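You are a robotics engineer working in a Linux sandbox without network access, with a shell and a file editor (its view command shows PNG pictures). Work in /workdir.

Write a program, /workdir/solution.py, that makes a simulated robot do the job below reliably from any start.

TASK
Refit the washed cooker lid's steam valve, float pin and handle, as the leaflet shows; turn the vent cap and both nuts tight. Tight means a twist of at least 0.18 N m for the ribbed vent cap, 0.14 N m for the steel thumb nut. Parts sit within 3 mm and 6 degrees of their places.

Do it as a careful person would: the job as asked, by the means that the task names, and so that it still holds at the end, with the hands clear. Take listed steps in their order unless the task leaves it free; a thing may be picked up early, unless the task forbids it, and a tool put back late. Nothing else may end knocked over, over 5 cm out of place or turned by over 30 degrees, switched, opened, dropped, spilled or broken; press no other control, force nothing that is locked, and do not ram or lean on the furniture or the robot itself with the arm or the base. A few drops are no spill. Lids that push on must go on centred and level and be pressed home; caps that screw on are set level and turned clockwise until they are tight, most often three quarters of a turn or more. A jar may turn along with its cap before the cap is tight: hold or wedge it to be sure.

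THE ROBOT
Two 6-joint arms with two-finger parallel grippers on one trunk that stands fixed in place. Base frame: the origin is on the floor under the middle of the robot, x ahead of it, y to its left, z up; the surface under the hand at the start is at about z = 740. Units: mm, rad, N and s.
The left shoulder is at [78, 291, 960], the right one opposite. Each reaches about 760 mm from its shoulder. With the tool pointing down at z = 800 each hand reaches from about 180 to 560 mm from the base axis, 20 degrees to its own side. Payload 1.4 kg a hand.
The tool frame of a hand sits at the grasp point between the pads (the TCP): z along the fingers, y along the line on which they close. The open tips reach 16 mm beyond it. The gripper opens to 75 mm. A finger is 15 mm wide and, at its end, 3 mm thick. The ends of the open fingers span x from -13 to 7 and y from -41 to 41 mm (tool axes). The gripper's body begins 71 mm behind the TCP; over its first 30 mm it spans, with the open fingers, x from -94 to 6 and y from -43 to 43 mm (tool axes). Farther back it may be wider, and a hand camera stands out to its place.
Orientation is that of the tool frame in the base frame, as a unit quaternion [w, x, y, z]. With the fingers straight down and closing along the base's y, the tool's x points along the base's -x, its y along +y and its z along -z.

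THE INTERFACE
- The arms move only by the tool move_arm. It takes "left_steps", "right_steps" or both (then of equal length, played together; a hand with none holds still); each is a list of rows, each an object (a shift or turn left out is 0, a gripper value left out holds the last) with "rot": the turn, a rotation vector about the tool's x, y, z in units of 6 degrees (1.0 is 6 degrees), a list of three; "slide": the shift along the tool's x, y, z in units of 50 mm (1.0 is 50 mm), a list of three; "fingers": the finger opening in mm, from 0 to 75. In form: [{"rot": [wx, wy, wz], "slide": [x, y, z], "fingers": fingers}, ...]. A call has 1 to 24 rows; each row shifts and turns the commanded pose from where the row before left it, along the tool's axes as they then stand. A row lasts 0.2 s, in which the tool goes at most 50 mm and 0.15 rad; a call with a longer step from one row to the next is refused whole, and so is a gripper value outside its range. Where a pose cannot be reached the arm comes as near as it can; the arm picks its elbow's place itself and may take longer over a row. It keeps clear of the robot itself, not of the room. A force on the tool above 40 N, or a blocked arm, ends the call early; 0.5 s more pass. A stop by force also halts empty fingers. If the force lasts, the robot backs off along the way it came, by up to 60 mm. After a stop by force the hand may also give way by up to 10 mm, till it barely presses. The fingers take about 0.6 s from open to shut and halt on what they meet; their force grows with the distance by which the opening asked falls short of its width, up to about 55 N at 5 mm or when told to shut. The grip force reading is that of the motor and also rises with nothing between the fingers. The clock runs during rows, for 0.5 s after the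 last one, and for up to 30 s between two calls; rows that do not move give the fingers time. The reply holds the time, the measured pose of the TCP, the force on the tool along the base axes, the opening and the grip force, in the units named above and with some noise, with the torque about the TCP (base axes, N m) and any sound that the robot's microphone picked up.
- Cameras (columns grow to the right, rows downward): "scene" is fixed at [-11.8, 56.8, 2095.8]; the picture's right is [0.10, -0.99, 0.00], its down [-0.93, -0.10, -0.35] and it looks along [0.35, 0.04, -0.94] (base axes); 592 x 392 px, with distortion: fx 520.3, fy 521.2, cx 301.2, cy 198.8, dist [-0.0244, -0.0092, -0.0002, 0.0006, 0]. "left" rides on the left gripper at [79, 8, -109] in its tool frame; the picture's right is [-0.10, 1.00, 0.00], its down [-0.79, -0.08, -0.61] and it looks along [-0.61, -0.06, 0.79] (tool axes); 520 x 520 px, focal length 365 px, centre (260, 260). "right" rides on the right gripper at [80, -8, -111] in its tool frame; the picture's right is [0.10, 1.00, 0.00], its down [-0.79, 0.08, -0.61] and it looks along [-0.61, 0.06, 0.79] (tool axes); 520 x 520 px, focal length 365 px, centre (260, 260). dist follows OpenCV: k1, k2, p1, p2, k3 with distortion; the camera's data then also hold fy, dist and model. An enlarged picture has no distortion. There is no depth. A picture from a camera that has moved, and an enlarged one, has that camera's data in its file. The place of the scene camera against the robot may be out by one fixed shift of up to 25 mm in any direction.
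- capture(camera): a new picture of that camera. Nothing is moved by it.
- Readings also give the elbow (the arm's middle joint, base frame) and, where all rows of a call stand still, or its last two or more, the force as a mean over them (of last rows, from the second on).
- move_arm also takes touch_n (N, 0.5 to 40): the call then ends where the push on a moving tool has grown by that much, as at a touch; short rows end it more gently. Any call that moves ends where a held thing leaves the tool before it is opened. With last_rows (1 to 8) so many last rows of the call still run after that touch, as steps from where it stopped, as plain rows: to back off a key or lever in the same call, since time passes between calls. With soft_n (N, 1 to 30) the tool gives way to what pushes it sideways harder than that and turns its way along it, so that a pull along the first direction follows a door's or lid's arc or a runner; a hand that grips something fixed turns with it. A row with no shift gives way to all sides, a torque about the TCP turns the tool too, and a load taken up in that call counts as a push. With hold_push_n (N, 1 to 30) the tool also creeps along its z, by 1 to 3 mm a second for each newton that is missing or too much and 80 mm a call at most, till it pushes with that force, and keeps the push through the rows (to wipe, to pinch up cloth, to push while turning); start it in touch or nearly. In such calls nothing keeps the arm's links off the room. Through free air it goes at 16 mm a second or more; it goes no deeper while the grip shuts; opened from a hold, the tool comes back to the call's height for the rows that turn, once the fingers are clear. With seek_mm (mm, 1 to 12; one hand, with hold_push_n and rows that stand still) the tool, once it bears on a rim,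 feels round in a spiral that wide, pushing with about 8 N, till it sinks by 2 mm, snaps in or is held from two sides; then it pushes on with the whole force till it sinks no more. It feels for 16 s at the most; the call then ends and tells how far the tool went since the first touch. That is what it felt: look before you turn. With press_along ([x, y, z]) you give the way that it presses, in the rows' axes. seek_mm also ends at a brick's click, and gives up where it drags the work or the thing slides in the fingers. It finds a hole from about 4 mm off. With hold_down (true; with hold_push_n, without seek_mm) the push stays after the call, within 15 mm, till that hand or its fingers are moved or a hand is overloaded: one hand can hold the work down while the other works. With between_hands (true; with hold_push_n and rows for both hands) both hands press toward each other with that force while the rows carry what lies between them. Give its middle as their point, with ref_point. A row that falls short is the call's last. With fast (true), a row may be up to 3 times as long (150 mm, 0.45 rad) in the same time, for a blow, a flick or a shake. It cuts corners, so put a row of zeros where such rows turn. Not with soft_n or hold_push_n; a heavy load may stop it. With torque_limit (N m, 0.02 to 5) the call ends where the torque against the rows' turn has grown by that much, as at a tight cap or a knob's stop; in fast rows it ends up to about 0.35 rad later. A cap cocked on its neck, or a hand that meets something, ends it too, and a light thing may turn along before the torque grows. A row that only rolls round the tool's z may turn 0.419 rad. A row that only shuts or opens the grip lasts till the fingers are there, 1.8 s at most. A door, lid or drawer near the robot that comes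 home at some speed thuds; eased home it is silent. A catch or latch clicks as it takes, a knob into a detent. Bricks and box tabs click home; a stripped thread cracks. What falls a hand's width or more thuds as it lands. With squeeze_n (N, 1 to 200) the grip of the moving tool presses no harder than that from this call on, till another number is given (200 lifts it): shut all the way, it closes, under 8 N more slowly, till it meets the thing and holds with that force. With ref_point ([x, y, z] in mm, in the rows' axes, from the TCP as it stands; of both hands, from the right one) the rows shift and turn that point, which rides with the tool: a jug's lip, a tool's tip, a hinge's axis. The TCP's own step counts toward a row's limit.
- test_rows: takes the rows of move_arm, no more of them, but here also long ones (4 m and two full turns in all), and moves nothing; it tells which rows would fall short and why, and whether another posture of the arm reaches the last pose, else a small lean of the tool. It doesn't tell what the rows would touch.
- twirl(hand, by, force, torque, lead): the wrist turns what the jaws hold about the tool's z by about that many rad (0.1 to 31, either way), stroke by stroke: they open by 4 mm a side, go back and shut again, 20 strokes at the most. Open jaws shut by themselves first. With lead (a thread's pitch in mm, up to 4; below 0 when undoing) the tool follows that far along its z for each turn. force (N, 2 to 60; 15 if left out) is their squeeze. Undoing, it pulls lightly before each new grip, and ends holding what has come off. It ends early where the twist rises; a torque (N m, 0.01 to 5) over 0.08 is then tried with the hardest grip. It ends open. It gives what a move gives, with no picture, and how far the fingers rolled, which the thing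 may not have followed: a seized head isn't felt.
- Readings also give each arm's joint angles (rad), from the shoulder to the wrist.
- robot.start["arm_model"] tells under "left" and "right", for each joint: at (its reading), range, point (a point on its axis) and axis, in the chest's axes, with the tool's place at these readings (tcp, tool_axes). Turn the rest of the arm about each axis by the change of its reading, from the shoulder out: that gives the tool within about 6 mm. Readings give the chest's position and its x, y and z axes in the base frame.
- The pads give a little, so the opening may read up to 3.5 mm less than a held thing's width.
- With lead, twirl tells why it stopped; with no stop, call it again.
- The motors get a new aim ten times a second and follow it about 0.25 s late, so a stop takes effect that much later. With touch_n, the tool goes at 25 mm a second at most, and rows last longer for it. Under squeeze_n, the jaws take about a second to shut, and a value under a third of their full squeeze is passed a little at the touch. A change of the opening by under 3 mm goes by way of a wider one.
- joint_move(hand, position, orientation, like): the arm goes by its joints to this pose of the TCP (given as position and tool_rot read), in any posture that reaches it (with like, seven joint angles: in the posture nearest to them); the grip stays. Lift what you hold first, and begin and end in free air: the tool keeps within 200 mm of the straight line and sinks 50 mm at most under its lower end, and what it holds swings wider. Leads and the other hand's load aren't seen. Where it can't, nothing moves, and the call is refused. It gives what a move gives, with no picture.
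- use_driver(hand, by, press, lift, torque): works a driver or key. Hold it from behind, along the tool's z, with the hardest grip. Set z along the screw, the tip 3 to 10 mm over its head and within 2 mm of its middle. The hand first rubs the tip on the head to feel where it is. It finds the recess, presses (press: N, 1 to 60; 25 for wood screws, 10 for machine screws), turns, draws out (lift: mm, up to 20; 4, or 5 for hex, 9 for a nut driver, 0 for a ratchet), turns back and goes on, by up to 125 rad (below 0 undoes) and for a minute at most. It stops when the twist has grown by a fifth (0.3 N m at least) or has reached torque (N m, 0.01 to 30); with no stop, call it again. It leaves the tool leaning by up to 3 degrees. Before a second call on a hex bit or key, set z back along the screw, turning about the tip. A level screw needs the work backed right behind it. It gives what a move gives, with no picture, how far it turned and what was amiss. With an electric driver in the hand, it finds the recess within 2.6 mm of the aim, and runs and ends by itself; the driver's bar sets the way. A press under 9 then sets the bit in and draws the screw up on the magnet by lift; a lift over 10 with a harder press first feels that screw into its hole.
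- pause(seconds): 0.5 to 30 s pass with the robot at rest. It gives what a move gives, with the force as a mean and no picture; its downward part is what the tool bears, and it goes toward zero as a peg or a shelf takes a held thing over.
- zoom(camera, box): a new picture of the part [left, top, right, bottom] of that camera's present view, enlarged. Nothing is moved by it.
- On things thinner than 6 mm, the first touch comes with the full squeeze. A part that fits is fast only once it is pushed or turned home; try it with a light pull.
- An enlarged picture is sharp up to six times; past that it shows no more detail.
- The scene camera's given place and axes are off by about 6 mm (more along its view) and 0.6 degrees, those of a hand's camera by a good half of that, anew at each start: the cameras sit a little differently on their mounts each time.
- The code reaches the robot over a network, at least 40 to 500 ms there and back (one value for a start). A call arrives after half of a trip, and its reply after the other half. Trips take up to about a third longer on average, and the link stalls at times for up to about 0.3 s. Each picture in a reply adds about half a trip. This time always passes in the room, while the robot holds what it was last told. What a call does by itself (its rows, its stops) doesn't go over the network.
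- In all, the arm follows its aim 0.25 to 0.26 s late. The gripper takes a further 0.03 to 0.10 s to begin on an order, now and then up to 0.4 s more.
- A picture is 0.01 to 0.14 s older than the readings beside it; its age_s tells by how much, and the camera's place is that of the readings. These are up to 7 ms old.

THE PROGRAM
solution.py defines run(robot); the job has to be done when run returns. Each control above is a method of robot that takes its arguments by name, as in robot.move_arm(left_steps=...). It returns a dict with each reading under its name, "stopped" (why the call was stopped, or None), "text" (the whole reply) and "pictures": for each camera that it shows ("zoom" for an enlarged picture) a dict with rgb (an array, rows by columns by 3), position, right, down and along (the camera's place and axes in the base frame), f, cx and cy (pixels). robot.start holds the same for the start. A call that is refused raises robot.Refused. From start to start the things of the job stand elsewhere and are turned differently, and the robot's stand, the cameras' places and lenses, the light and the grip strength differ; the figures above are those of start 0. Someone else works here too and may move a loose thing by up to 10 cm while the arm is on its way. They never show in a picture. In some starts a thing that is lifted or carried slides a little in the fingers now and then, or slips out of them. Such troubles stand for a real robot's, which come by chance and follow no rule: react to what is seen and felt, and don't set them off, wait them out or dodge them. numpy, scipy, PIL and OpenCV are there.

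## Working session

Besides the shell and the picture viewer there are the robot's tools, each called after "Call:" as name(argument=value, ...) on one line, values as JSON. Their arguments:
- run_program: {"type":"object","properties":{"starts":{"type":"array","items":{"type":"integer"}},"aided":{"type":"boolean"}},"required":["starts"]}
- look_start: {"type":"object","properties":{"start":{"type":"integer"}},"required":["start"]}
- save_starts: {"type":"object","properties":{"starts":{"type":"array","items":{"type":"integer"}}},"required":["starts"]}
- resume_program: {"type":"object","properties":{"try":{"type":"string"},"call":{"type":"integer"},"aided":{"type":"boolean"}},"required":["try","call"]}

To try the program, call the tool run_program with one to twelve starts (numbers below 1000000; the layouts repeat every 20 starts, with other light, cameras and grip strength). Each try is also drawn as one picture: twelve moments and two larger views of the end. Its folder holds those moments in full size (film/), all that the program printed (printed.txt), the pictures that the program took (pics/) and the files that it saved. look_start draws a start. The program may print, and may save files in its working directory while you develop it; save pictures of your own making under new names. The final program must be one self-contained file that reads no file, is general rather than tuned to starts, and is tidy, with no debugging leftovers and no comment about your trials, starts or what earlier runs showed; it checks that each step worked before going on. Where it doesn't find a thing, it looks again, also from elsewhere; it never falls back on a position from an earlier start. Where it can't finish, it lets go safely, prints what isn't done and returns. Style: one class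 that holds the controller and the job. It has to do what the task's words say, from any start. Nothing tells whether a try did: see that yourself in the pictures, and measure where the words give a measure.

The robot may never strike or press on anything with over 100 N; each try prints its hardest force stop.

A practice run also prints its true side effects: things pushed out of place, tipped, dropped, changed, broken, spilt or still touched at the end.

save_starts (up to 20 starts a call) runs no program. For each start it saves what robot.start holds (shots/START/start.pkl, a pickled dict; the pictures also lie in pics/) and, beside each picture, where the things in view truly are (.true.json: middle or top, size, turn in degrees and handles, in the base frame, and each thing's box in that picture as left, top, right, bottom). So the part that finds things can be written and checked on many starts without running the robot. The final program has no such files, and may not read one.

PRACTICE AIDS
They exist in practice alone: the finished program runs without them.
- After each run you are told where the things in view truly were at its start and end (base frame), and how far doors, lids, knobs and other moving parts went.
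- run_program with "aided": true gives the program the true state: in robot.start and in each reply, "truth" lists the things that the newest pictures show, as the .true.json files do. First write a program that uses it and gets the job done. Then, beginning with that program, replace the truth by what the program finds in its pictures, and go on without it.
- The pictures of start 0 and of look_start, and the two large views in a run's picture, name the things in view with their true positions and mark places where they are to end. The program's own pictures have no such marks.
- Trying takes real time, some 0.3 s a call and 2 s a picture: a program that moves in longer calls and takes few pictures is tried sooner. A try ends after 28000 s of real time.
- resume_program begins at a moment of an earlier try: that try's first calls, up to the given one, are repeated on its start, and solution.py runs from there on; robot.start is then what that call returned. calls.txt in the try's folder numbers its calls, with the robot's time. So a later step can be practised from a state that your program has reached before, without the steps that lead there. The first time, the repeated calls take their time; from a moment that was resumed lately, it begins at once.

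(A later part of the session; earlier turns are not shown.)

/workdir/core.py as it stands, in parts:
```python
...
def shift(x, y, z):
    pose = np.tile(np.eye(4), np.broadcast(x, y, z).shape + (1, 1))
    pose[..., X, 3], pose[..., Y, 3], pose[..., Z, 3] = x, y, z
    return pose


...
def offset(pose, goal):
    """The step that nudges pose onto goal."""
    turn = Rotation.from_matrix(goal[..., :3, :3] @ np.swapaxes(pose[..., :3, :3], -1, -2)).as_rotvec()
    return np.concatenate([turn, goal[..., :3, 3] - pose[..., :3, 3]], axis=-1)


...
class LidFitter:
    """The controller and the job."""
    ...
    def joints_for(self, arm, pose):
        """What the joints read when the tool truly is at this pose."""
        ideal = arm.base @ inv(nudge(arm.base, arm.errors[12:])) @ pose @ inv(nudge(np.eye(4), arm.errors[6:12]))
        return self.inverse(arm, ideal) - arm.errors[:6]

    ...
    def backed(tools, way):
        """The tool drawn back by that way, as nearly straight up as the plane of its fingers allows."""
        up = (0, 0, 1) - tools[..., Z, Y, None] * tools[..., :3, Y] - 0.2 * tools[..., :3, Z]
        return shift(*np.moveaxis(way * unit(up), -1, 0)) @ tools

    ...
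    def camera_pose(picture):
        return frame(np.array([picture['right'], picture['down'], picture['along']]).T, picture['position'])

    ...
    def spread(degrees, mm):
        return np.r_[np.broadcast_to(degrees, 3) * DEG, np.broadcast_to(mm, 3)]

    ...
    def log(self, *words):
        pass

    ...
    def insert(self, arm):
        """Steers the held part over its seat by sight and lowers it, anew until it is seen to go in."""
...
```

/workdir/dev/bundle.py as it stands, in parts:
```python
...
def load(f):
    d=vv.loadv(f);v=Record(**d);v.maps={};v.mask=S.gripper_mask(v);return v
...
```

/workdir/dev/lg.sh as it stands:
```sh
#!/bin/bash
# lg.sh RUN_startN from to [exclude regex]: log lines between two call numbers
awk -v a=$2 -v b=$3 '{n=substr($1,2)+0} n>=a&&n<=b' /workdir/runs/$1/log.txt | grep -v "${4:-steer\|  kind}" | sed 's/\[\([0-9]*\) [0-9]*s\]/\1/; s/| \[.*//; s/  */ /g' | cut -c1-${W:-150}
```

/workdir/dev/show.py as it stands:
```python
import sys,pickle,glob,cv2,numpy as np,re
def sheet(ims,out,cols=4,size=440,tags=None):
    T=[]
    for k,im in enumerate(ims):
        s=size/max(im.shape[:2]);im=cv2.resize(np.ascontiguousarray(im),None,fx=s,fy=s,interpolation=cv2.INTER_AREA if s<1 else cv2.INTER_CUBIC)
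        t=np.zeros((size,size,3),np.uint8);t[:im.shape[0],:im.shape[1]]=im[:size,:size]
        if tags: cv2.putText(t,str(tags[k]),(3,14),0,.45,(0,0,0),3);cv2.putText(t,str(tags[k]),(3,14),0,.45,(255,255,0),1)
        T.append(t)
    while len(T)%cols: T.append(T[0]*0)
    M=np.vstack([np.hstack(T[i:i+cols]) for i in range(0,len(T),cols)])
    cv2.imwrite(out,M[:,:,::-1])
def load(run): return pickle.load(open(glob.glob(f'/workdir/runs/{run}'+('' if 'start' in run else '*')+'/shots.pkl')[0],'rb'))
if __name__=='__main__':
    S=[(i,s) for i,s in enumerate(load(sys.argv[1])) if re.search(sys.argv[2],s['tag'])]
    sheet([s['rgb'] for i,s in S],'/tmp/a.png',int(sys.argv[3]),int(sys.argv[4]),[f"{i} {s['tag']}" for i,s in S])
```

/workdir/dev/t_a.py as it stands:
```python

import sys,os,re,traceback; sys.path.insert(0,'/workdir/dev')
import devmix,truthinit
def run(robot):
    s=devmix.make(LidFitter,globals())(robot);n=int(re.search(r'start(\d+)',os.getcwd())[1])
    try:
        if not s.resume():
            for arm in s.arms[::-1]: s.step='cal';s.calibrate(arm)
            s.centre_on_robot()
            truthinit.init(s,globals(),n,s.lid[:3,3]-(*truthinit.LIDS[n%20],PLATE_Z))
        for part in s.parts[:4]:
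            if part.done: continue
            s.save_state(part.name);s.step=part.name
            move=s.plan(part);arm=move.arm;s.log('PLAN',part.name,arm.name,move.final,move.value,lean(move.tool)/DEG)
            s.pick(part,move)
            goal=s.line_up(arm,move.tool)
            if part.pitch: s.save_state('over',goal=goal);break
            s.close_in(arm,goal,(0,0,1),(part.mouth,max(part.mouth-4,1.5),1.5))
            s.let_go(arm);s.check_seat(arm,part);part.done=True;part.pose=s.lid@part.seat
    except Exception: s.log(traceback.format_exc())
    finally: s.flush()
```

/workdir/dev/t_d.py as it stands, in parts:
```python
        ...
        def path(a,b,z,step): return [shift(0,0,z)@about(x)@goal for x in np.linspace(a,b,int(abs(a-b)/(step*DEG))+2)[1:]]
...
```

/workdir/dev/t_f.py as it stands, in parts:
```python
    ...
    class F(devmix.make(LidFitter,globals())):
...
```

View /tmp/a.png

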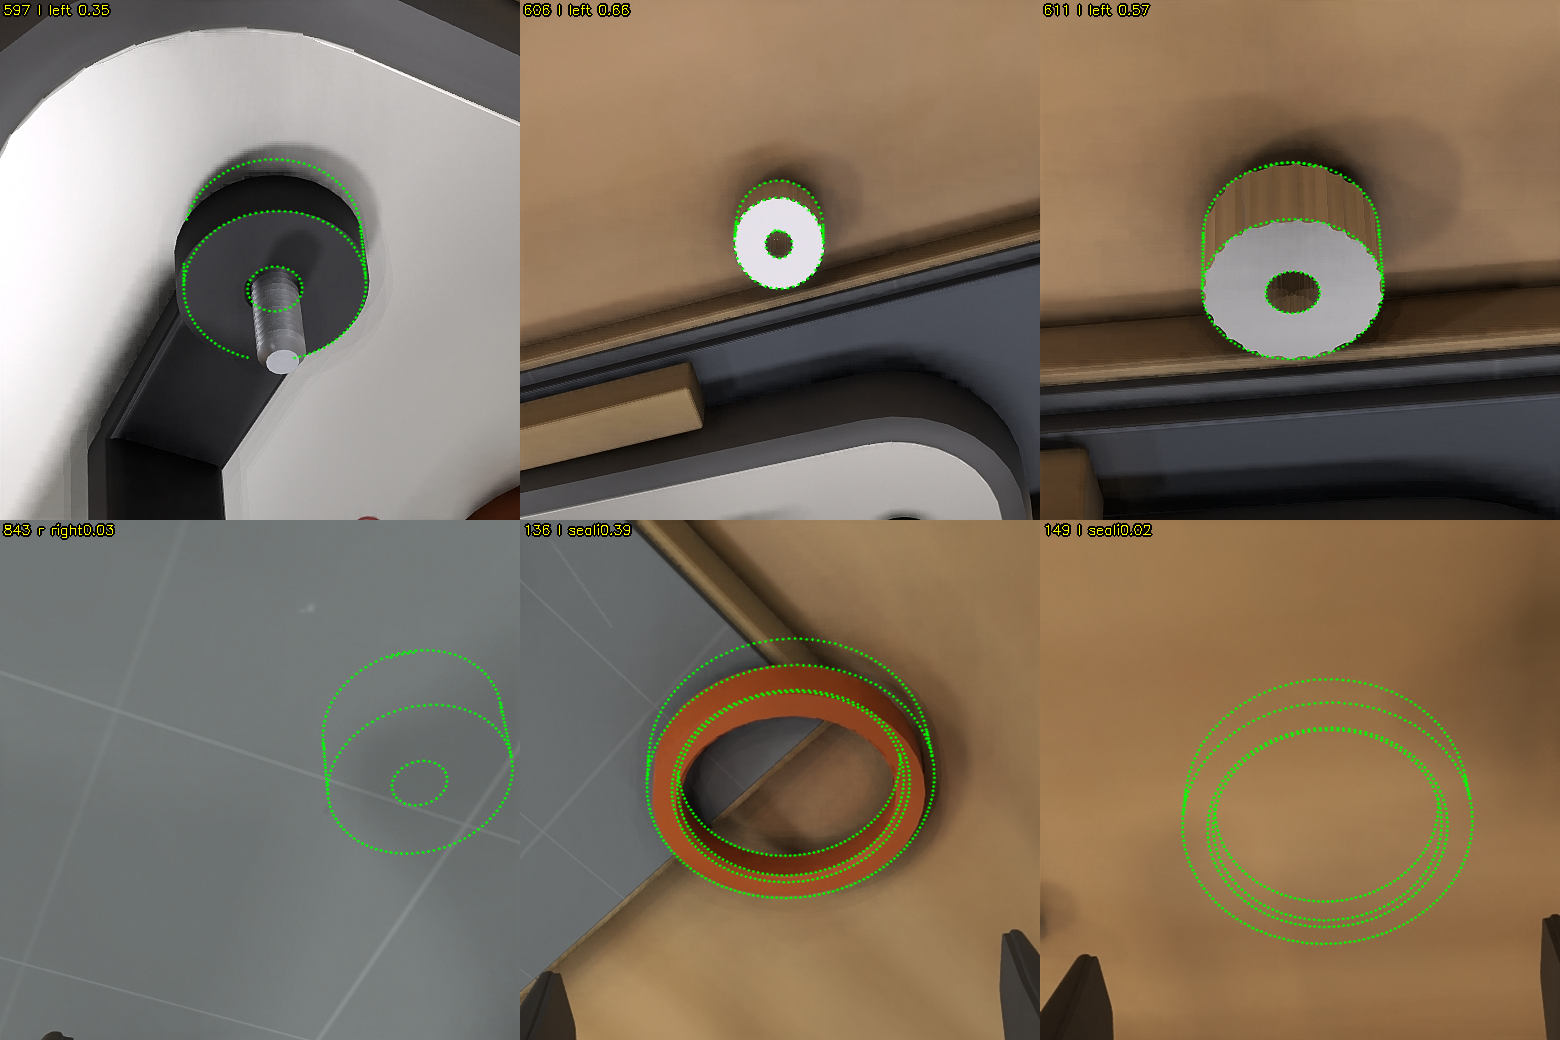

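```bash
cd /workdir; cat > /tmp/q.py <<'E'
import glob,pickle,numpy as np
R=[]
for d in glob.glob('/workdir/runs/03[24]_start*'):
    for f in glob.glob(d+'/v/*.pkl'):
        v=pickle.load(open(f,'rb'));a=v['arm']
        R.append((v['joints'][2],np.linalg.norm(v['reply'][a+'_contact_force']),v['step'].split()[-1] if v['step'] else '',d[-7:],v['id']))
e=np.array([r[0] for r in R]);F=np.array([r[1] for r in R])
for lo,hi in zip([.4,.55,.6,.65,.7,.75,.8,.9,1,1.2,1.5],[.55,.6,.65,.7,.75,.8,.9,1,1.2,1.5,3]):
    m=(e>=lo)&(e<hi)
    if m.any():
        import collections
        print(lo,hi,m.sum(),np.percentile(F[m],[50,90,100]).round(1),dict(collections.Counter(R[i][2] for i in np.flatnonzero(m))))
E
python3 /tmp/q.py; grep -h "STROKE" runs/03[24]_start*/log.txt | cut -d' ' -f3-7 | sort | uniq -c; dev/lg.sh 034_start13 338 364 zzz; dev/lg.sh 034_start8 805 836 zzz
```

```text
0.4 0.55 8 [4.9 7.1 8. ] {'pick': 1, 'inspect': 6, 'cal': 1}
0.55 0.6 6 [ 3.3  8.9 10.8] {'screw': 1, 'pick': 3, 'insert': 2}
0.6 0.65 67 [ 3.   7.8 13.5] {'inspect': 36, 'screw': 11, 'insert': 16, 'cal': 1, 'search': 3}
0.65 0.7 153 [ 2.5  6.6 13.8] {'screw': 63, 'inspect': 38, 'cal': 18, 'search': 20, 'insert': 12, 'pick': 2}
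0.7 0.75 188 [ 2.3  5.  12.2] {'cal': 34, 'inspect': 50, 'screw': 54, 'insert': 20, 'pick': 6, 'search': 24}
0.75 0.8 141 [ 2.4  3.8 10.9] {'cal': 18, 'insert': 56, 'inspect': 32, 'screw': 17, 'search': 10, 'pick': 8}
0.8 0.9 364 [ 2.4  6.5 11.7] {'screw': 54, 'search': 34, 'insert': 200, 'cal': 25, 'pick': 19, 'inspect': 32}
0.9 1 256 [1.8 3.6 8.8] {'insert': 158, 'inspect': 24, 'cal': 24, 'pick': 22, 'search': 16, 'screw': 11, 'down': 1}
1 1.2 416 [2.  4.  9.1] {'insert': 182, 'cal': 39, 'pick': 28, 'search': 59, 'screw': 77, 'inspect': 30, 'down': 1}
1.2 1.5 507 [1.6 3.  8.3] {'inspect': 46, 'cal': 37, 'screw': 159, 'search': 73, 'pick': 51, 'insert': 140, 'down': 1}
1.5 3 700 [1.4 2.4 5.1] {'screw': 23, 'pick': 238, 'search': 247, 'insert': 82, 'cal': 91, 'down': 11, 'inspect': 8}
      1 STROKE left 112.5 tilt 45
      1 STROKE left 120.0 tilt 25
      1 STROKE left 120.0 tilt 40
      1 STROKE left 127.5 tilt 30
      1 STROKE left 135.0 tilt 25
      2 STROKE left 135.0 tilt 35
      1 STROKE left 172.5 tilt 15
      1 STROKE left 187.5 tilt 15
      1 STROKE left 210.0 tilt 15
      4 STROKE left 217.5 tilt 15
      4 STROKE left 90.0 tilt 55
      1 STROKE right 112.5 tilt 45
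      2 STROKE right 120.0 tilt 40
      1 STROKE right 127.5 tilt 30
      5 STROKE right 127.5 tilt 40
      1 STROKE right 135.0 tilt 30
      1 STROKE right 172.5 tilt 10
      2 STROKE right 210.0 tilt 15
      8 STROKE right 217.5 tilt 15
      1 STROKE right 225.0 tilt 10
      1 STROKE right 45.0 tilt 55
338 STATE 338 vent cap
338 cpu 200
338 STROKE right 127.5 tilt 40 [14.71 0. 19.92]
348 steer [-0.2 0.19 -0.15 0.84 -0.79 -0.42] sag [0. 0. 0. 0. 0. 0.]
349 sight vent cap 0.79 [-0. 0.05 0. 0.67 -0.15 -1.48]
351 steer [-0.07 -0.04 -0.01 0.27 -0.56 -0.31] sag [-0.61 1.85 -3.2 3.2 0.62 0.02]
353 steer [ 0.15 0.17 0.08 -0.11 0.41 0.02] sag [-0.92 1.98 -2.86 2.74 0.88 -0.55]
354 clamp 50.0 59.8
355 TURN vent cap 60.0 firm 0 False twist 0.11 0.01 [ 0.69 -0.13 2.44] [-6.8, -9.0, 1.0]
358 sight vent cap 0.04 [ 0.09 -0.22 0. -0.88 -0.26 -0.13]
358 SETBACK the vent cap is not to be seen on its thread
361 CALL move_arm stopped: stopped in row 4 (right hand): the force on the tool passed its limit at 40 N (the readings are from after the stop); the c
361 SETBACK the right hand was stopped: stopped in row 4 (right hand): the force on the tool passed its limit at 40 N (the readings are from after the
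363 CALL move_arm stopped: stopped in row 4 (right hand): the force on the tool passed its limit at 40 N (the readings are from after the stop); the c
363 SETBACK the right hand was stopped: stopped in row 4 (right hand): the force on the tool passed its limit at 40 N (the readings are from after the
364 STATE 364 vent cap
364 cpu 202
364 STROKE right 127.5 tilt 40 [14.71 0. 19.92]
805 sight left nut 0.87 [ 0.23 -0.58 0. 0.13 0.1 -0.42]
807 steer [ 0.23 0.07 -0.08 -0.57 0.63 -2.22] sag [ 0.96 -0.08 1.72 -2.26 -1.86 -0.84]
808 steer [ 0.06 0.15 -0.1 -0.58 0.09 -1.73] sag [ 1. 0.03 4.92 -5.15 -1.47 -2.18]
809 steer [ 0.03 -0.02 0.37 0.02 0.55 0.4 ] sag [ 1.05 0.35 6.52 -6.24 -2.13 -2.56]
810 clamp 21.0 54.0
811 TURN left nut 945.0 firm 0 False twist 0.04 0.02 [0. 0.01 3.54] [-3.8, 1.0, 0.0]
814 sight left nut 0.86 [ 0.34 -1.06 0. 0.09 -0.35 -0.3 ]
816 steer [-0.04 0.13 0.22 -0. 0.56 -0.91] sag [ 1.09 1.25 3.84 -3.04 -0.23 -0.18]
817 clamp 20.1 54.6
818 TURN left nut 1035.0 firm 0 False twist 0.06 0.02 [ 0.1 -0.34 3.24] [-4.2, 1.3, 0.7]
821 sight left nut 0.83 [ 0.08 -0.58 0. 1.59 3.11 -0.35]
823 steer [-2.18 -2.73 1.31 15.17 3.24 3.53] sag [ 0.79 2.71 1.6 -0.47 0.01 1.76]
824 steer [-2.14 -3.08 1.41 15.42 3.91 3.51] sag [-2.41 5.91 -1.6 -3.67 0.67 4.02]
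825 steer [-2.1 -2.92 1.28 15.41 3.52 4.02] sag [-5.61 7.88 0.78 -6.87 3.1 5.52]
826 clamp 17.3 53.7
827 TURN left nut 1125.0 firm 0 False twist 0.0 0.02 [1.69 2.77 2.89] [-7.5, 4.3, 3.1]
830 sight left nut 0.86 [ 0.1 -1.05 0. 1.64 1.53 -0.08]
832 steer [-3.82 -4.03 0.73 18.2 -3.76 6.8 ] sag [ -8.81 10.68 0.15 -10.07 4.59 6.54]
833 steer [-3.4 -4.07 0.78 18.71 -3.04 7.13] sag [-12.01 11.96 1.6 -13.27 1.39 9.19]
834 steer [-3.58 -4.35 0.98 18.8 -2.74 7.12] sag [-15.21 14.81 -0.15 -16.47 -0.46 10.1 ]
835 clamp 0.0 41.3
835 SETBACK the fingers missed the left nut
```

```bash
cd /workdir; cat > /tmp/p.py <<'E'
import sys,pickle,glob;sys.path.insert(0,'/workdir');sys.path.insert(0,'/workdir/dev')
from core import *
np.set_printoptions(precision=2,suppress=True,linewidth=200)
for run,stn,vid in (('034_start13',338,358),('034_start13',338,380),('034_start9',433,451)):
    st=pickle.load(open(glob.glob(f'/workdir/runs/{run}/state_{stn}_*')[0],'rb'))
    s=LidFitter(Record(start=pickle.load(open('/workdir/shots/0/start.pkl','rb'))));s.lid=st['lid'];s.arms=st['arms']
    v=pickle.load(open(f'/workdir/runs/{run}/v/{vid:04d}.pkl','rb'));arm=s.arms[1];T=v['tool']
    print(run,'errors',arm.errors[:6],v['joints'],v['reply']['right_joint angles'],v['reply']['right_moment'])
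    for G in (s.backed(T,22),shift(0,0,35)@s.backed(T,22),s.backed(T,-25)): print('   ',s.joints_for(arm,G))
E
python3 /tmp/p.py; dev/lg.sh 034_start9 433 461 zzz;  sed -n 355,364p runs/034_start13/calls.txt
```

```text
034_start13 errors [ 0.01  0.01 -0.01  0.08  0.04 -0.06] [ 0.42  1.18  0.63  0.92  0.86 -1.13] [0.412, 1.182, 0.0, 0.63, 0.92, 0.859, -1.129] [-0.02, -0.06, 0.01]
    [ 0.41  1.17  0.58  0.99  0.86 -1.13]
    [ 0.41  1.26  0.25  1.23  0.86 -1.13]
    [ 0.42  1.21  0.67  0.85  0.86 -1.12]
034_start13 errors [ 0.01  0.01 -0.01  0.08  0.04 -0.06] [ 0.42  1.17  0.68  0.91  0.85 -1.13] [0.414, 1.175, 0.0, 0.672, 0.911, 0.855, -1.126] [0.02, -0.05, -0.02]
    [ 0.41  1.16  0.62  0.98  0.85 -1.13]
    [ 0.41  1.25  0.3   1.22  0.85 -1.13]
    [ 0.42  1.2   0.71  0.84  0.86 -1.12]
034_start9 errors [ 0.    0.01 -0.    0.11 -0.    0.05] [ 0.24  1.15  0.57  1.2   1.14 -1.59] [0.241, 1.157, 0.0, 0.559, 1.201, 1.134, -1.593] [0.1, -0.36, -0.02]
    [ 0.24  1.17  0.45  1.3   1.13 -1.6 ]
    [ 0.24  1.2   0.24  1.47  1.13 -1.6 ]
    [ 0.25  1.16  0.64  1.11  1.14 -1.59]
433 STATE 433 handle
433 cpu 170
433 PLAN handle right -0.83 final 18.0 7
441 sight handle 0.82 [ 0.05 0.93 0.07 12.5 6.23 0.61]
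441 PLAN handle right -1.23 final 18.5 7
446 sight handle 0.66 [ 0.85 -2.98 -0.35 -11.02 -0.53 -2.16]
446 PLAN handle right -0.96 final 18.0 7
451 sight handle 0.82 [-0.96 0.78 0.16 9.42 2.18 1.52]
453 CALL move_arm stopped: stopped in row 5 (right hand): the force on the tool passed its limit at 40 N (the readings are from after the stop); the c
453 SETBACK the right hand was stopped: stopped in row 5 (right hand): the force on the tool passed its limit at 40 N (the readings are from after the
456 CALL move_arm stopped: stopped in row 1 (right hand): the force on the tool passed its limit at 40 N (the readings are from after the stop); the c
456 SETBACK the right hand was stopped: stopped in row 1 (right hand): the force on the tool passed its limit at 40 N (the readings are from after the
459 CALL move_arm stopped: stopped in row 1 (right hand): the force on the tool passed its limit at 40 N (the readings are from after the stop); the c
459 SETBACK the right hand was stopped: stopped in row 1 (right hand): the force on the tool passed its limit at 40 N (the readings are from after the
461 CALL move_arm stopped: stopped in row 4 (right hand): the force on the tool passed its limit at 40 N (the readings are from after the stop); the c
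461 SETBACK the right hand was stopped: stopped in row 4 (right hand): the force on the tool passed its limit at 40 N (the readings are from after the
461 Traceback (most recent call last):
355 700.1 s move_arm
356 701.4 s move_arm
357 706.2 s move_arm
358 706.5 s zoom
359 708.7 s move_arm
360 710.3 s move_arm
361 711.7 s move_arm
362 713.2 s move_arm
363 714.6 s move_arm
364 715.9 s pause
```

```bash
cd /workdir; cat > /tmp/q.py <<'E'
import glob,pickle,numpy as np,re
np.set_printoptions(precision=2,suppress=True,linewidth=200)
R=[]
for d in sorted(glob.glob('/workdir/runs/03[24]_start*')):
    L=open(d+'/log.txt').read().split('\n')
    for a,b in zip(L,L[1:]):
        if ' PLAN ' in a and ' sight ' in b:
            n=int(b[1:].split()[0]);v=pickle.load(open(f'{d}/v/{n:04d}.pkl','rb'));q=v['joints']
            o=np.array(b.split('[')[2].strip(']').split(),float);sc=float(b.split('[')[1].split()[-1])
            if sc>.42: R.append((np.linalg.norm(o[3:]),q[1]+q[2]+q[3]-np.pi/2,q,o,d[-7:],n,v['step'],v['arm'][0]))
R.sort(key=lambda r:-r[0])
for r in R[:16]: print(round(r[0],1),'slope',round(r[1],2),*r[2:])
print(len(R),np.percentile([r[0] for r in R],[50,90]))
R.sort(key=lambda r:-r[1])
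for r in R[:14]: print(round(r[0],1),'slope',round(r[1],2),*r[2:])
E
python3 /tmp/q.py;python3 dev/vv.py '034_start9:441,446,451' 3 520
```

```text
14.0 slope 1.36 [ 0.22  1.18  0.55  1.2   1.14 -1.61] [ 0.05  0.93  0.07 12.5   6.23  0.61] _start9 441 handle pick r
11.2 slope 1.18 [ 0.26  0.8   1.29  0.66  1.23 -1.58] [  0.85  -2.98  -0.35 -11.02  -0.53  -2.16] _start9 446 handle pick r
11.2 slope 1.45 [-0.33  1.12  0.76  1.15  1.88  1.19] [ 0.    0.    0.   -6.85 -2.92  8.32] _start4 247 valve ball pick l
9.8 slope 1.35 [ 0.24  1.15  0.57  1.2   1.14 -1.59] [-0.96  0.78  0.16  9.42  2.18  1.52] _start9 451 handle pick r
7.0 slope 0.58 [ 0.17  1.2   0.81  0.14  1.48 -0.03] [ 0.72  0.73 -0.    6.27 -2.51 -1.85] _start8 545 float pin pick l
6.4 slope 0.62 [-0.11  0.49  2.2  -0.49  1.26 -0.1 ] [ 0.97  0.78 -0.    6.17  0.75 -1.5 ] start16 464 float pin pick l
6.1 slope 1.49 [ 0.11  0.1   2.47  0.5   1.06 -1.42] [ 0.14  0.31  0.    1.52 -5.68 -1.64] start11 146 sealing ring pick l
5.9 slope 1.04 [-0.08  0.4   2.09  0.13  1.21 -0.57] [-0.03 -0.46 -0.37  0.45  5.66 -1.64] _start0 513 handle pick r
5.6 slope 1.06 [0.28 0.88 1.27 0.48 1.58 0.  ] [ 0.32 -0.14 -0.    3.51 -3.95 -1.74] start21 145 sealing ring pick l
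5.4 slope 0.56 [ 0.78  0.81  1.62 -0.3   1.59 -0.01] [ 2.48 -1.56 -0.    3.48 -3.9   1.53] _start8 239 valve body pick r
5.4 slope 0.46 [ 0.8   1.22  0.81 -0.01  1.62  0.01] [ 0.62 -0.02 -0.    3.89 -3.19  1.88] _start8 327 vent cap pick r
5.4 slope 1.03 [0.27 0.56 1.74 0.31 1.6  0.05] [ 0.39 -0.2  -0.    3.   -4.21 -1.44] start11 188 valve body pick l
5.3 slope 1.38 [-0.74  0.84  1.26  0.85  1.16 -0.11] [-1.16  3.8  -1.67  2.68 -0.35 -4.61] _start5 283 vent cap pick l
5.2 slope 0.72 [ 0.01  0.43  2.49 -0.63  0.75 -1.2 ] [-0.26 -0.4  -0.16  4.38 -1.99 -2.06] _start4 200 valve body pick l
5.1 slope 1.4 [-0.78  0.89  1.21  0.87  1.4   0.35] [-0.05 -0.01 -0.   -2.11 -3.43  3.07] _start9 149 sealing ring pick l
5.0 slope 1.2 [ 0.2   1.07  0.83  0.87  1.13 -0.77] [ 0.33 -0.29  0.13  0.25  4.99 -0.41] start26 640 handle pick r
127 [2.41 5.28]
4.0 slope 2.07 [ 0.78  0.97  1.34  1.33  1.96 -0.62] [-1.17  0.   -0.19 -2.35 -2.41  2.22] start19 807 right nut pick r
2.3 slope 1.88 [-0.24  0.79  1.47  1.19  1.58  0.  ] [ 0.    0.    0.   -2.24 -0.18 -0.24] start21 245 valve ball pick l
3.3 slope 1.85 [ 0.95  0.82  1.64  0.97  2.13 -0.98] [ 0.23  0.05 -3.19 -0.75  0.93 -3.05] _start0 464 float pin pick l
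2.2 slope 1.84 [ 0.79  1.04  1.03  1.34  1.64 -0.21] [ 0.9  -0.5  -1.88  0.25 -2.22 -0.06] start14 811 right nut pick r
2.0 slope 1.75 [-0.19  0.71  1.62  0.99  1.58  0.07] [ 0.    0.    0.   -1.59  1.02  0.64] start14 225 valve ball pick l
4.0 slope 1.74 [-0.45  1.04  1.01  1.26  1.55  0.08] [ 0.    0.    0.   -3.09 -0.69  2.49] _start0 217 valve ball pick l
3.6 slope 1.68 [-0.29  1.03  0.94  1.27  1.6  -0.02] [ 0.    0.    0.   -2.99 -1.35  1.52] start11 229 valve ball pick l
2.4 slope 1.67 [0.12 1.22 0.58 1.44 2.13 0.91] [-0.81  0.77  0.01 -1.19  1.9   0.92] _start8 635 handle pick r
4.3 slope 1.57 [-0.01  0.33  2.02  0.79  1.85  1.55] [-3.31  1.96 -0.89  0.78 -2.8  -3.22] start22 491 handle pick r
1.4 slope 1.55 [-0.26  0.67  1.64  0.82  1.57 -0.29] [-0.02 -1.26  0.75 -1.11 -0.41  0.69] _start0 432 float pin pick l
1.7 slope 1.55 [-0.5   0.06  2.49  0.57  1.29 -1.13] [ 0.44  0.17 -0.   -1.46 -0.46  0.84] start26 157 sealing ring pick l
2.1 slope 1.54 [0.81 1.02 0.95 1.15 1.57 0.04] [ 0.    0.    0.   -2.06 -0.12 -0.53] _start0 252 valve ball pick l
6.1 slope 1.49 [ 0.11  0.1   2.47  0.5   1.06 -1.42] [ 0.14  0.31  0.    1.52 -5.68 -1.64] start11 146 sealing ring pick l
1.2 slope 1.48 [-0.36  1.13  0.72  1.2   1.8   1.17] [ 0.    0.    0.    0.73 -0.57 -0.82] _start4 251 valve ball pick l
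```

View /tmp/a.png

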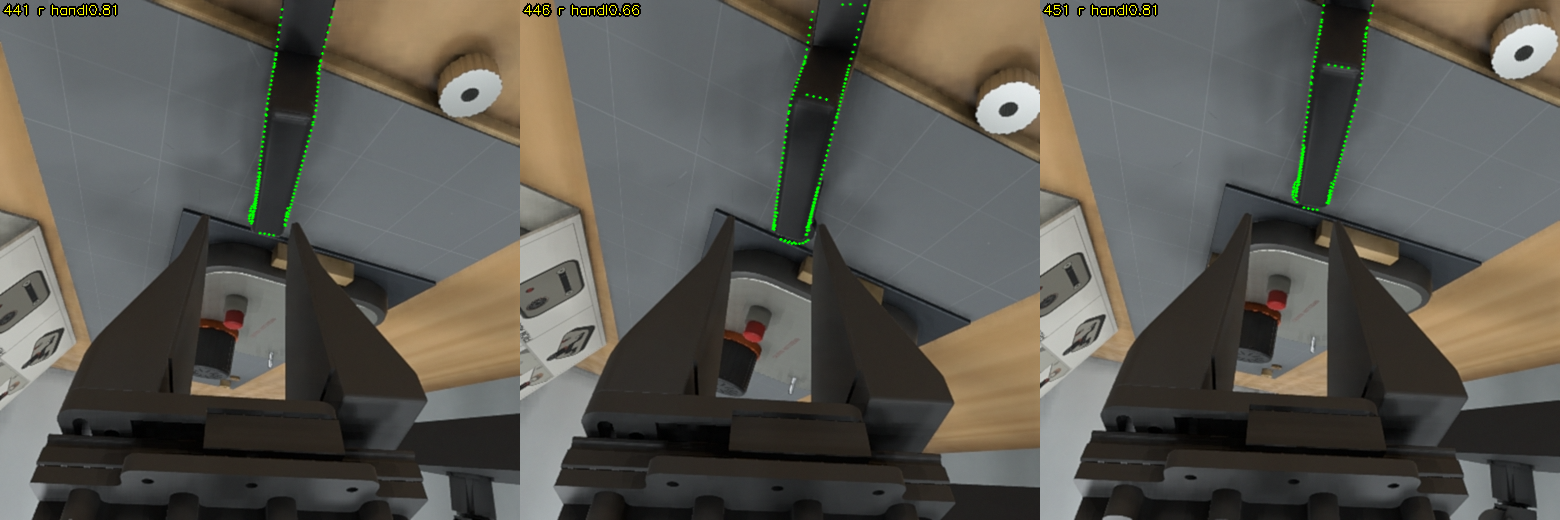

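```bash
cd /workdir; ls runs/034_start13/pics | sed -n '1,3p;100,103p'; cat > /tmp/q.py <<'E'
import glob,pickle,numpy as np,json,collections
R=[]
for d in sorted(glob.glob('/workdir/runs/03[24]_start*')):
    J={int(f.split('/')[-1].split('_')[0]):f for f in glob.glob(d+'/pics/*.json') if 'true' not in f}
    for f in glob.glob(d+'/v/*.pkl'):
        v=pickle.load(open(f,'rb'))
        if v['id'] in J:
            j=json.load(open(J[v['id']]));R.append((np.linalg.norm((v['read']@v['mount'])[:3,3]-j['position']),v['step'].split()[-1]))
for k in set(r[1] for r in R):
    a=np.array([r[0] for r in R if r[1]==k]);print(k,len(a),np.percentile(a,[50,75,90,97,100]).round(2),(a>.7).mean().round(2))
print(j.keys())
E
python3 /tmp/q.py; grep -n "zoom\|capture" dev/t_a.py | head -5
```

```text
000_left.json
000_left.png
000_right.json
161_zoom.png
166_left.json
166_left.png
167_zoom.json
cal 45 [189.25 247.05 286.38 385.76 399.59] 1.0
inspect 67 [189.67 276.96 321.13 400.25 434.54] 1.0
screw 74 [174.02 199.43 289.17 391.77 469.93] 1.0
insert 214 [129.48 205.69 369.08 412.51 499.94] 1.0
search 183 [278.93 359.22 453.98 516.69 748.03] 1.0
down 2 [192.47 241.54 270.98 284.72 290.61] 1.0
pick 85 [272.99 366.31 491.42 541.21 627.96] 1.0
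dict_keys(['position', 'right', 'down', 'along', 'f', 'cx', 'cy', 'age_s'])
```

```bash
cd /workdir; cat > /tmp/q.py <<'E'
import glob,pickle,numpy as np,json,collections
R=[]
for d in sorted(glob.glob('/workdir/runs/03[24]_start*')):
    J=[f for f in sorted(glob.glob(d+'/pics/*.json')) if 'true' not in f and '/000_' not in f]
    V=sorted(glob.glob(d+'/v/*.pkl'))
    for f,g in zip(V,J):
        v=pickle.load(open(f,'rb'));j=json.load(open(g))
        if abs(j['f']-v['f'])<.1: R.append((np.linalg.norm((v['read']@v['mount'])[:3,3]-j['position']),v['step'].split()[-1]))
for k in set(r[1] for r in R):
    a=np.array([r[0] for r in R if r[1]==k]);print(k,len(a),np.percentile(a,[50,75,90,97,100]).round(2),(a>.7).mean().round(2))
E
python3 /tmp/q.py
```

```text
screw 261 [  0.67   0.96   1.24   1.89 131.21] 0.48
inspect 230 [  0.65   0.93  74.41 133.69 329.37] 0.45
down 7 [0.5  0.69 1.25 1.78 2.  ] 0.29
insert 630 [  0.67   1.08  10.48 164.41 415.1 ] 0.48
cal 291 [0.58 0.84 1.23 1.43 1.82] 0.36
search 353 [6.6000e-01 9.5000e-01 1.3600e+00 3.0591e+02 6.9870e+02] 0.44
pick 241 [  0.58   0.89   1.2    1.83 295.34] 0.41
```

```bash
cd /workdir; cat > /tmp/q.py <<'E'
import glob,pickle,numpy as np,json,collections,sys
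sys.path.insert(0,'/workdir')
from core import *
np.set_printoptions(precision=2,suppress=True,linewidth=200)
for d in sorted(glob.glob('/workdir/runs/032_start*'))[:3]:
    J=[f for f in sorted(glob.glob(d+'/pics/*.json')) if 'true' not in f and '/000_' not in f]
    V=sorted(glob.glob(d+'/v/*.pkl'));R=collections.defaultdict(list);P=[];last=None
    print(len(J),len(V))
    for f,g in zip(V,J):
        v=pickle.load(open(f,'rb'));j=json.load(open(g));C=LidFitter.camera_pose(j)
        if abs(j['f']-v['f'])<.1:
            o=offset(v['mount'],inv(v['read'])@C)/LidFitter.spread(1,1)
            if norm(o[3:])<5: R[v['arm']].append(o)
            if last and last[0]==v['id']-1: P.append(offset(last[1],C)/LidFitter.spread(1,1))
            last=(v['id'],C)
    for k,a in R.items(): print(d,k,len(a),np.mean(a,0),np.std(a,0))
    print('pairs',len(P),np.median(np.abs(P),0),np.percentile(np.abs(P),90,axis=0))
print(j)
E
python3 /tmp/q.py
```

```text
176 176
/workdir/runs/032_start10 right 48 [ 0.07  0.02 -0.04  0.1  -0.15 -0.15] [0.04 0.04 0.05 0.24 0.27 0.23]
/workdir/runs/032_start10 left 128 [ 0.04 -0.03 -0.03  0.08  0.3   0.17] [0.05 0.05 0.04 0.37 0.34 0.23]
pairs 52 [0. 0. 0. 0. 0. 0.] [0.01 0.01 0.   0.1  0.1  0.09]
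191 191
/workdir/runs/032_start21 right 72 [-0.07 -0.06 -0.02  0.3   0.   -0.2 ] [0.06 0.06 0.05 0.23 0.24 0.18]
/workdir/runs/032_start21 left 119 [-0.03 -0.05  0.01  0.29 -0.04 -0.04] [0.06 0.05 0.05 0.4  0.39 0.24]
pairs 60 [0. 0. 0. 0. 0. 0.] [0.   0.01 0.01 0.01 0.1  0.1 ]
191 191
/workdir/runs/032_start22 right 114 [ 0.02  0.06  0.    0.28 -0.05 -0.14] [0.04 0.05 0.05 0.24 0.23 0.2 ]
/workdir/runs/032_start22 left 77 [-0.   -0.05 -0.02  0.33  0.69  0.46] [0.05 0.07 0.05 0.41 0.39 0.19]
pairs 60 [0. 0. 0. 0. 0. 0.] [0.01 0.01 0.   0.01 0.1  0.1 ]
{'position': [359.8, -232.9, 969.2], 'right': [-0.2586, 0.9655, -0.0322], 'down': [0.6121, 0.1895, 0.7678], 'along': [0.7473, 0.1789, -0.64], 'f': 1413.5, 'cx': 240.2, 'cy': 698.8, 'age_s': 0.1}
```

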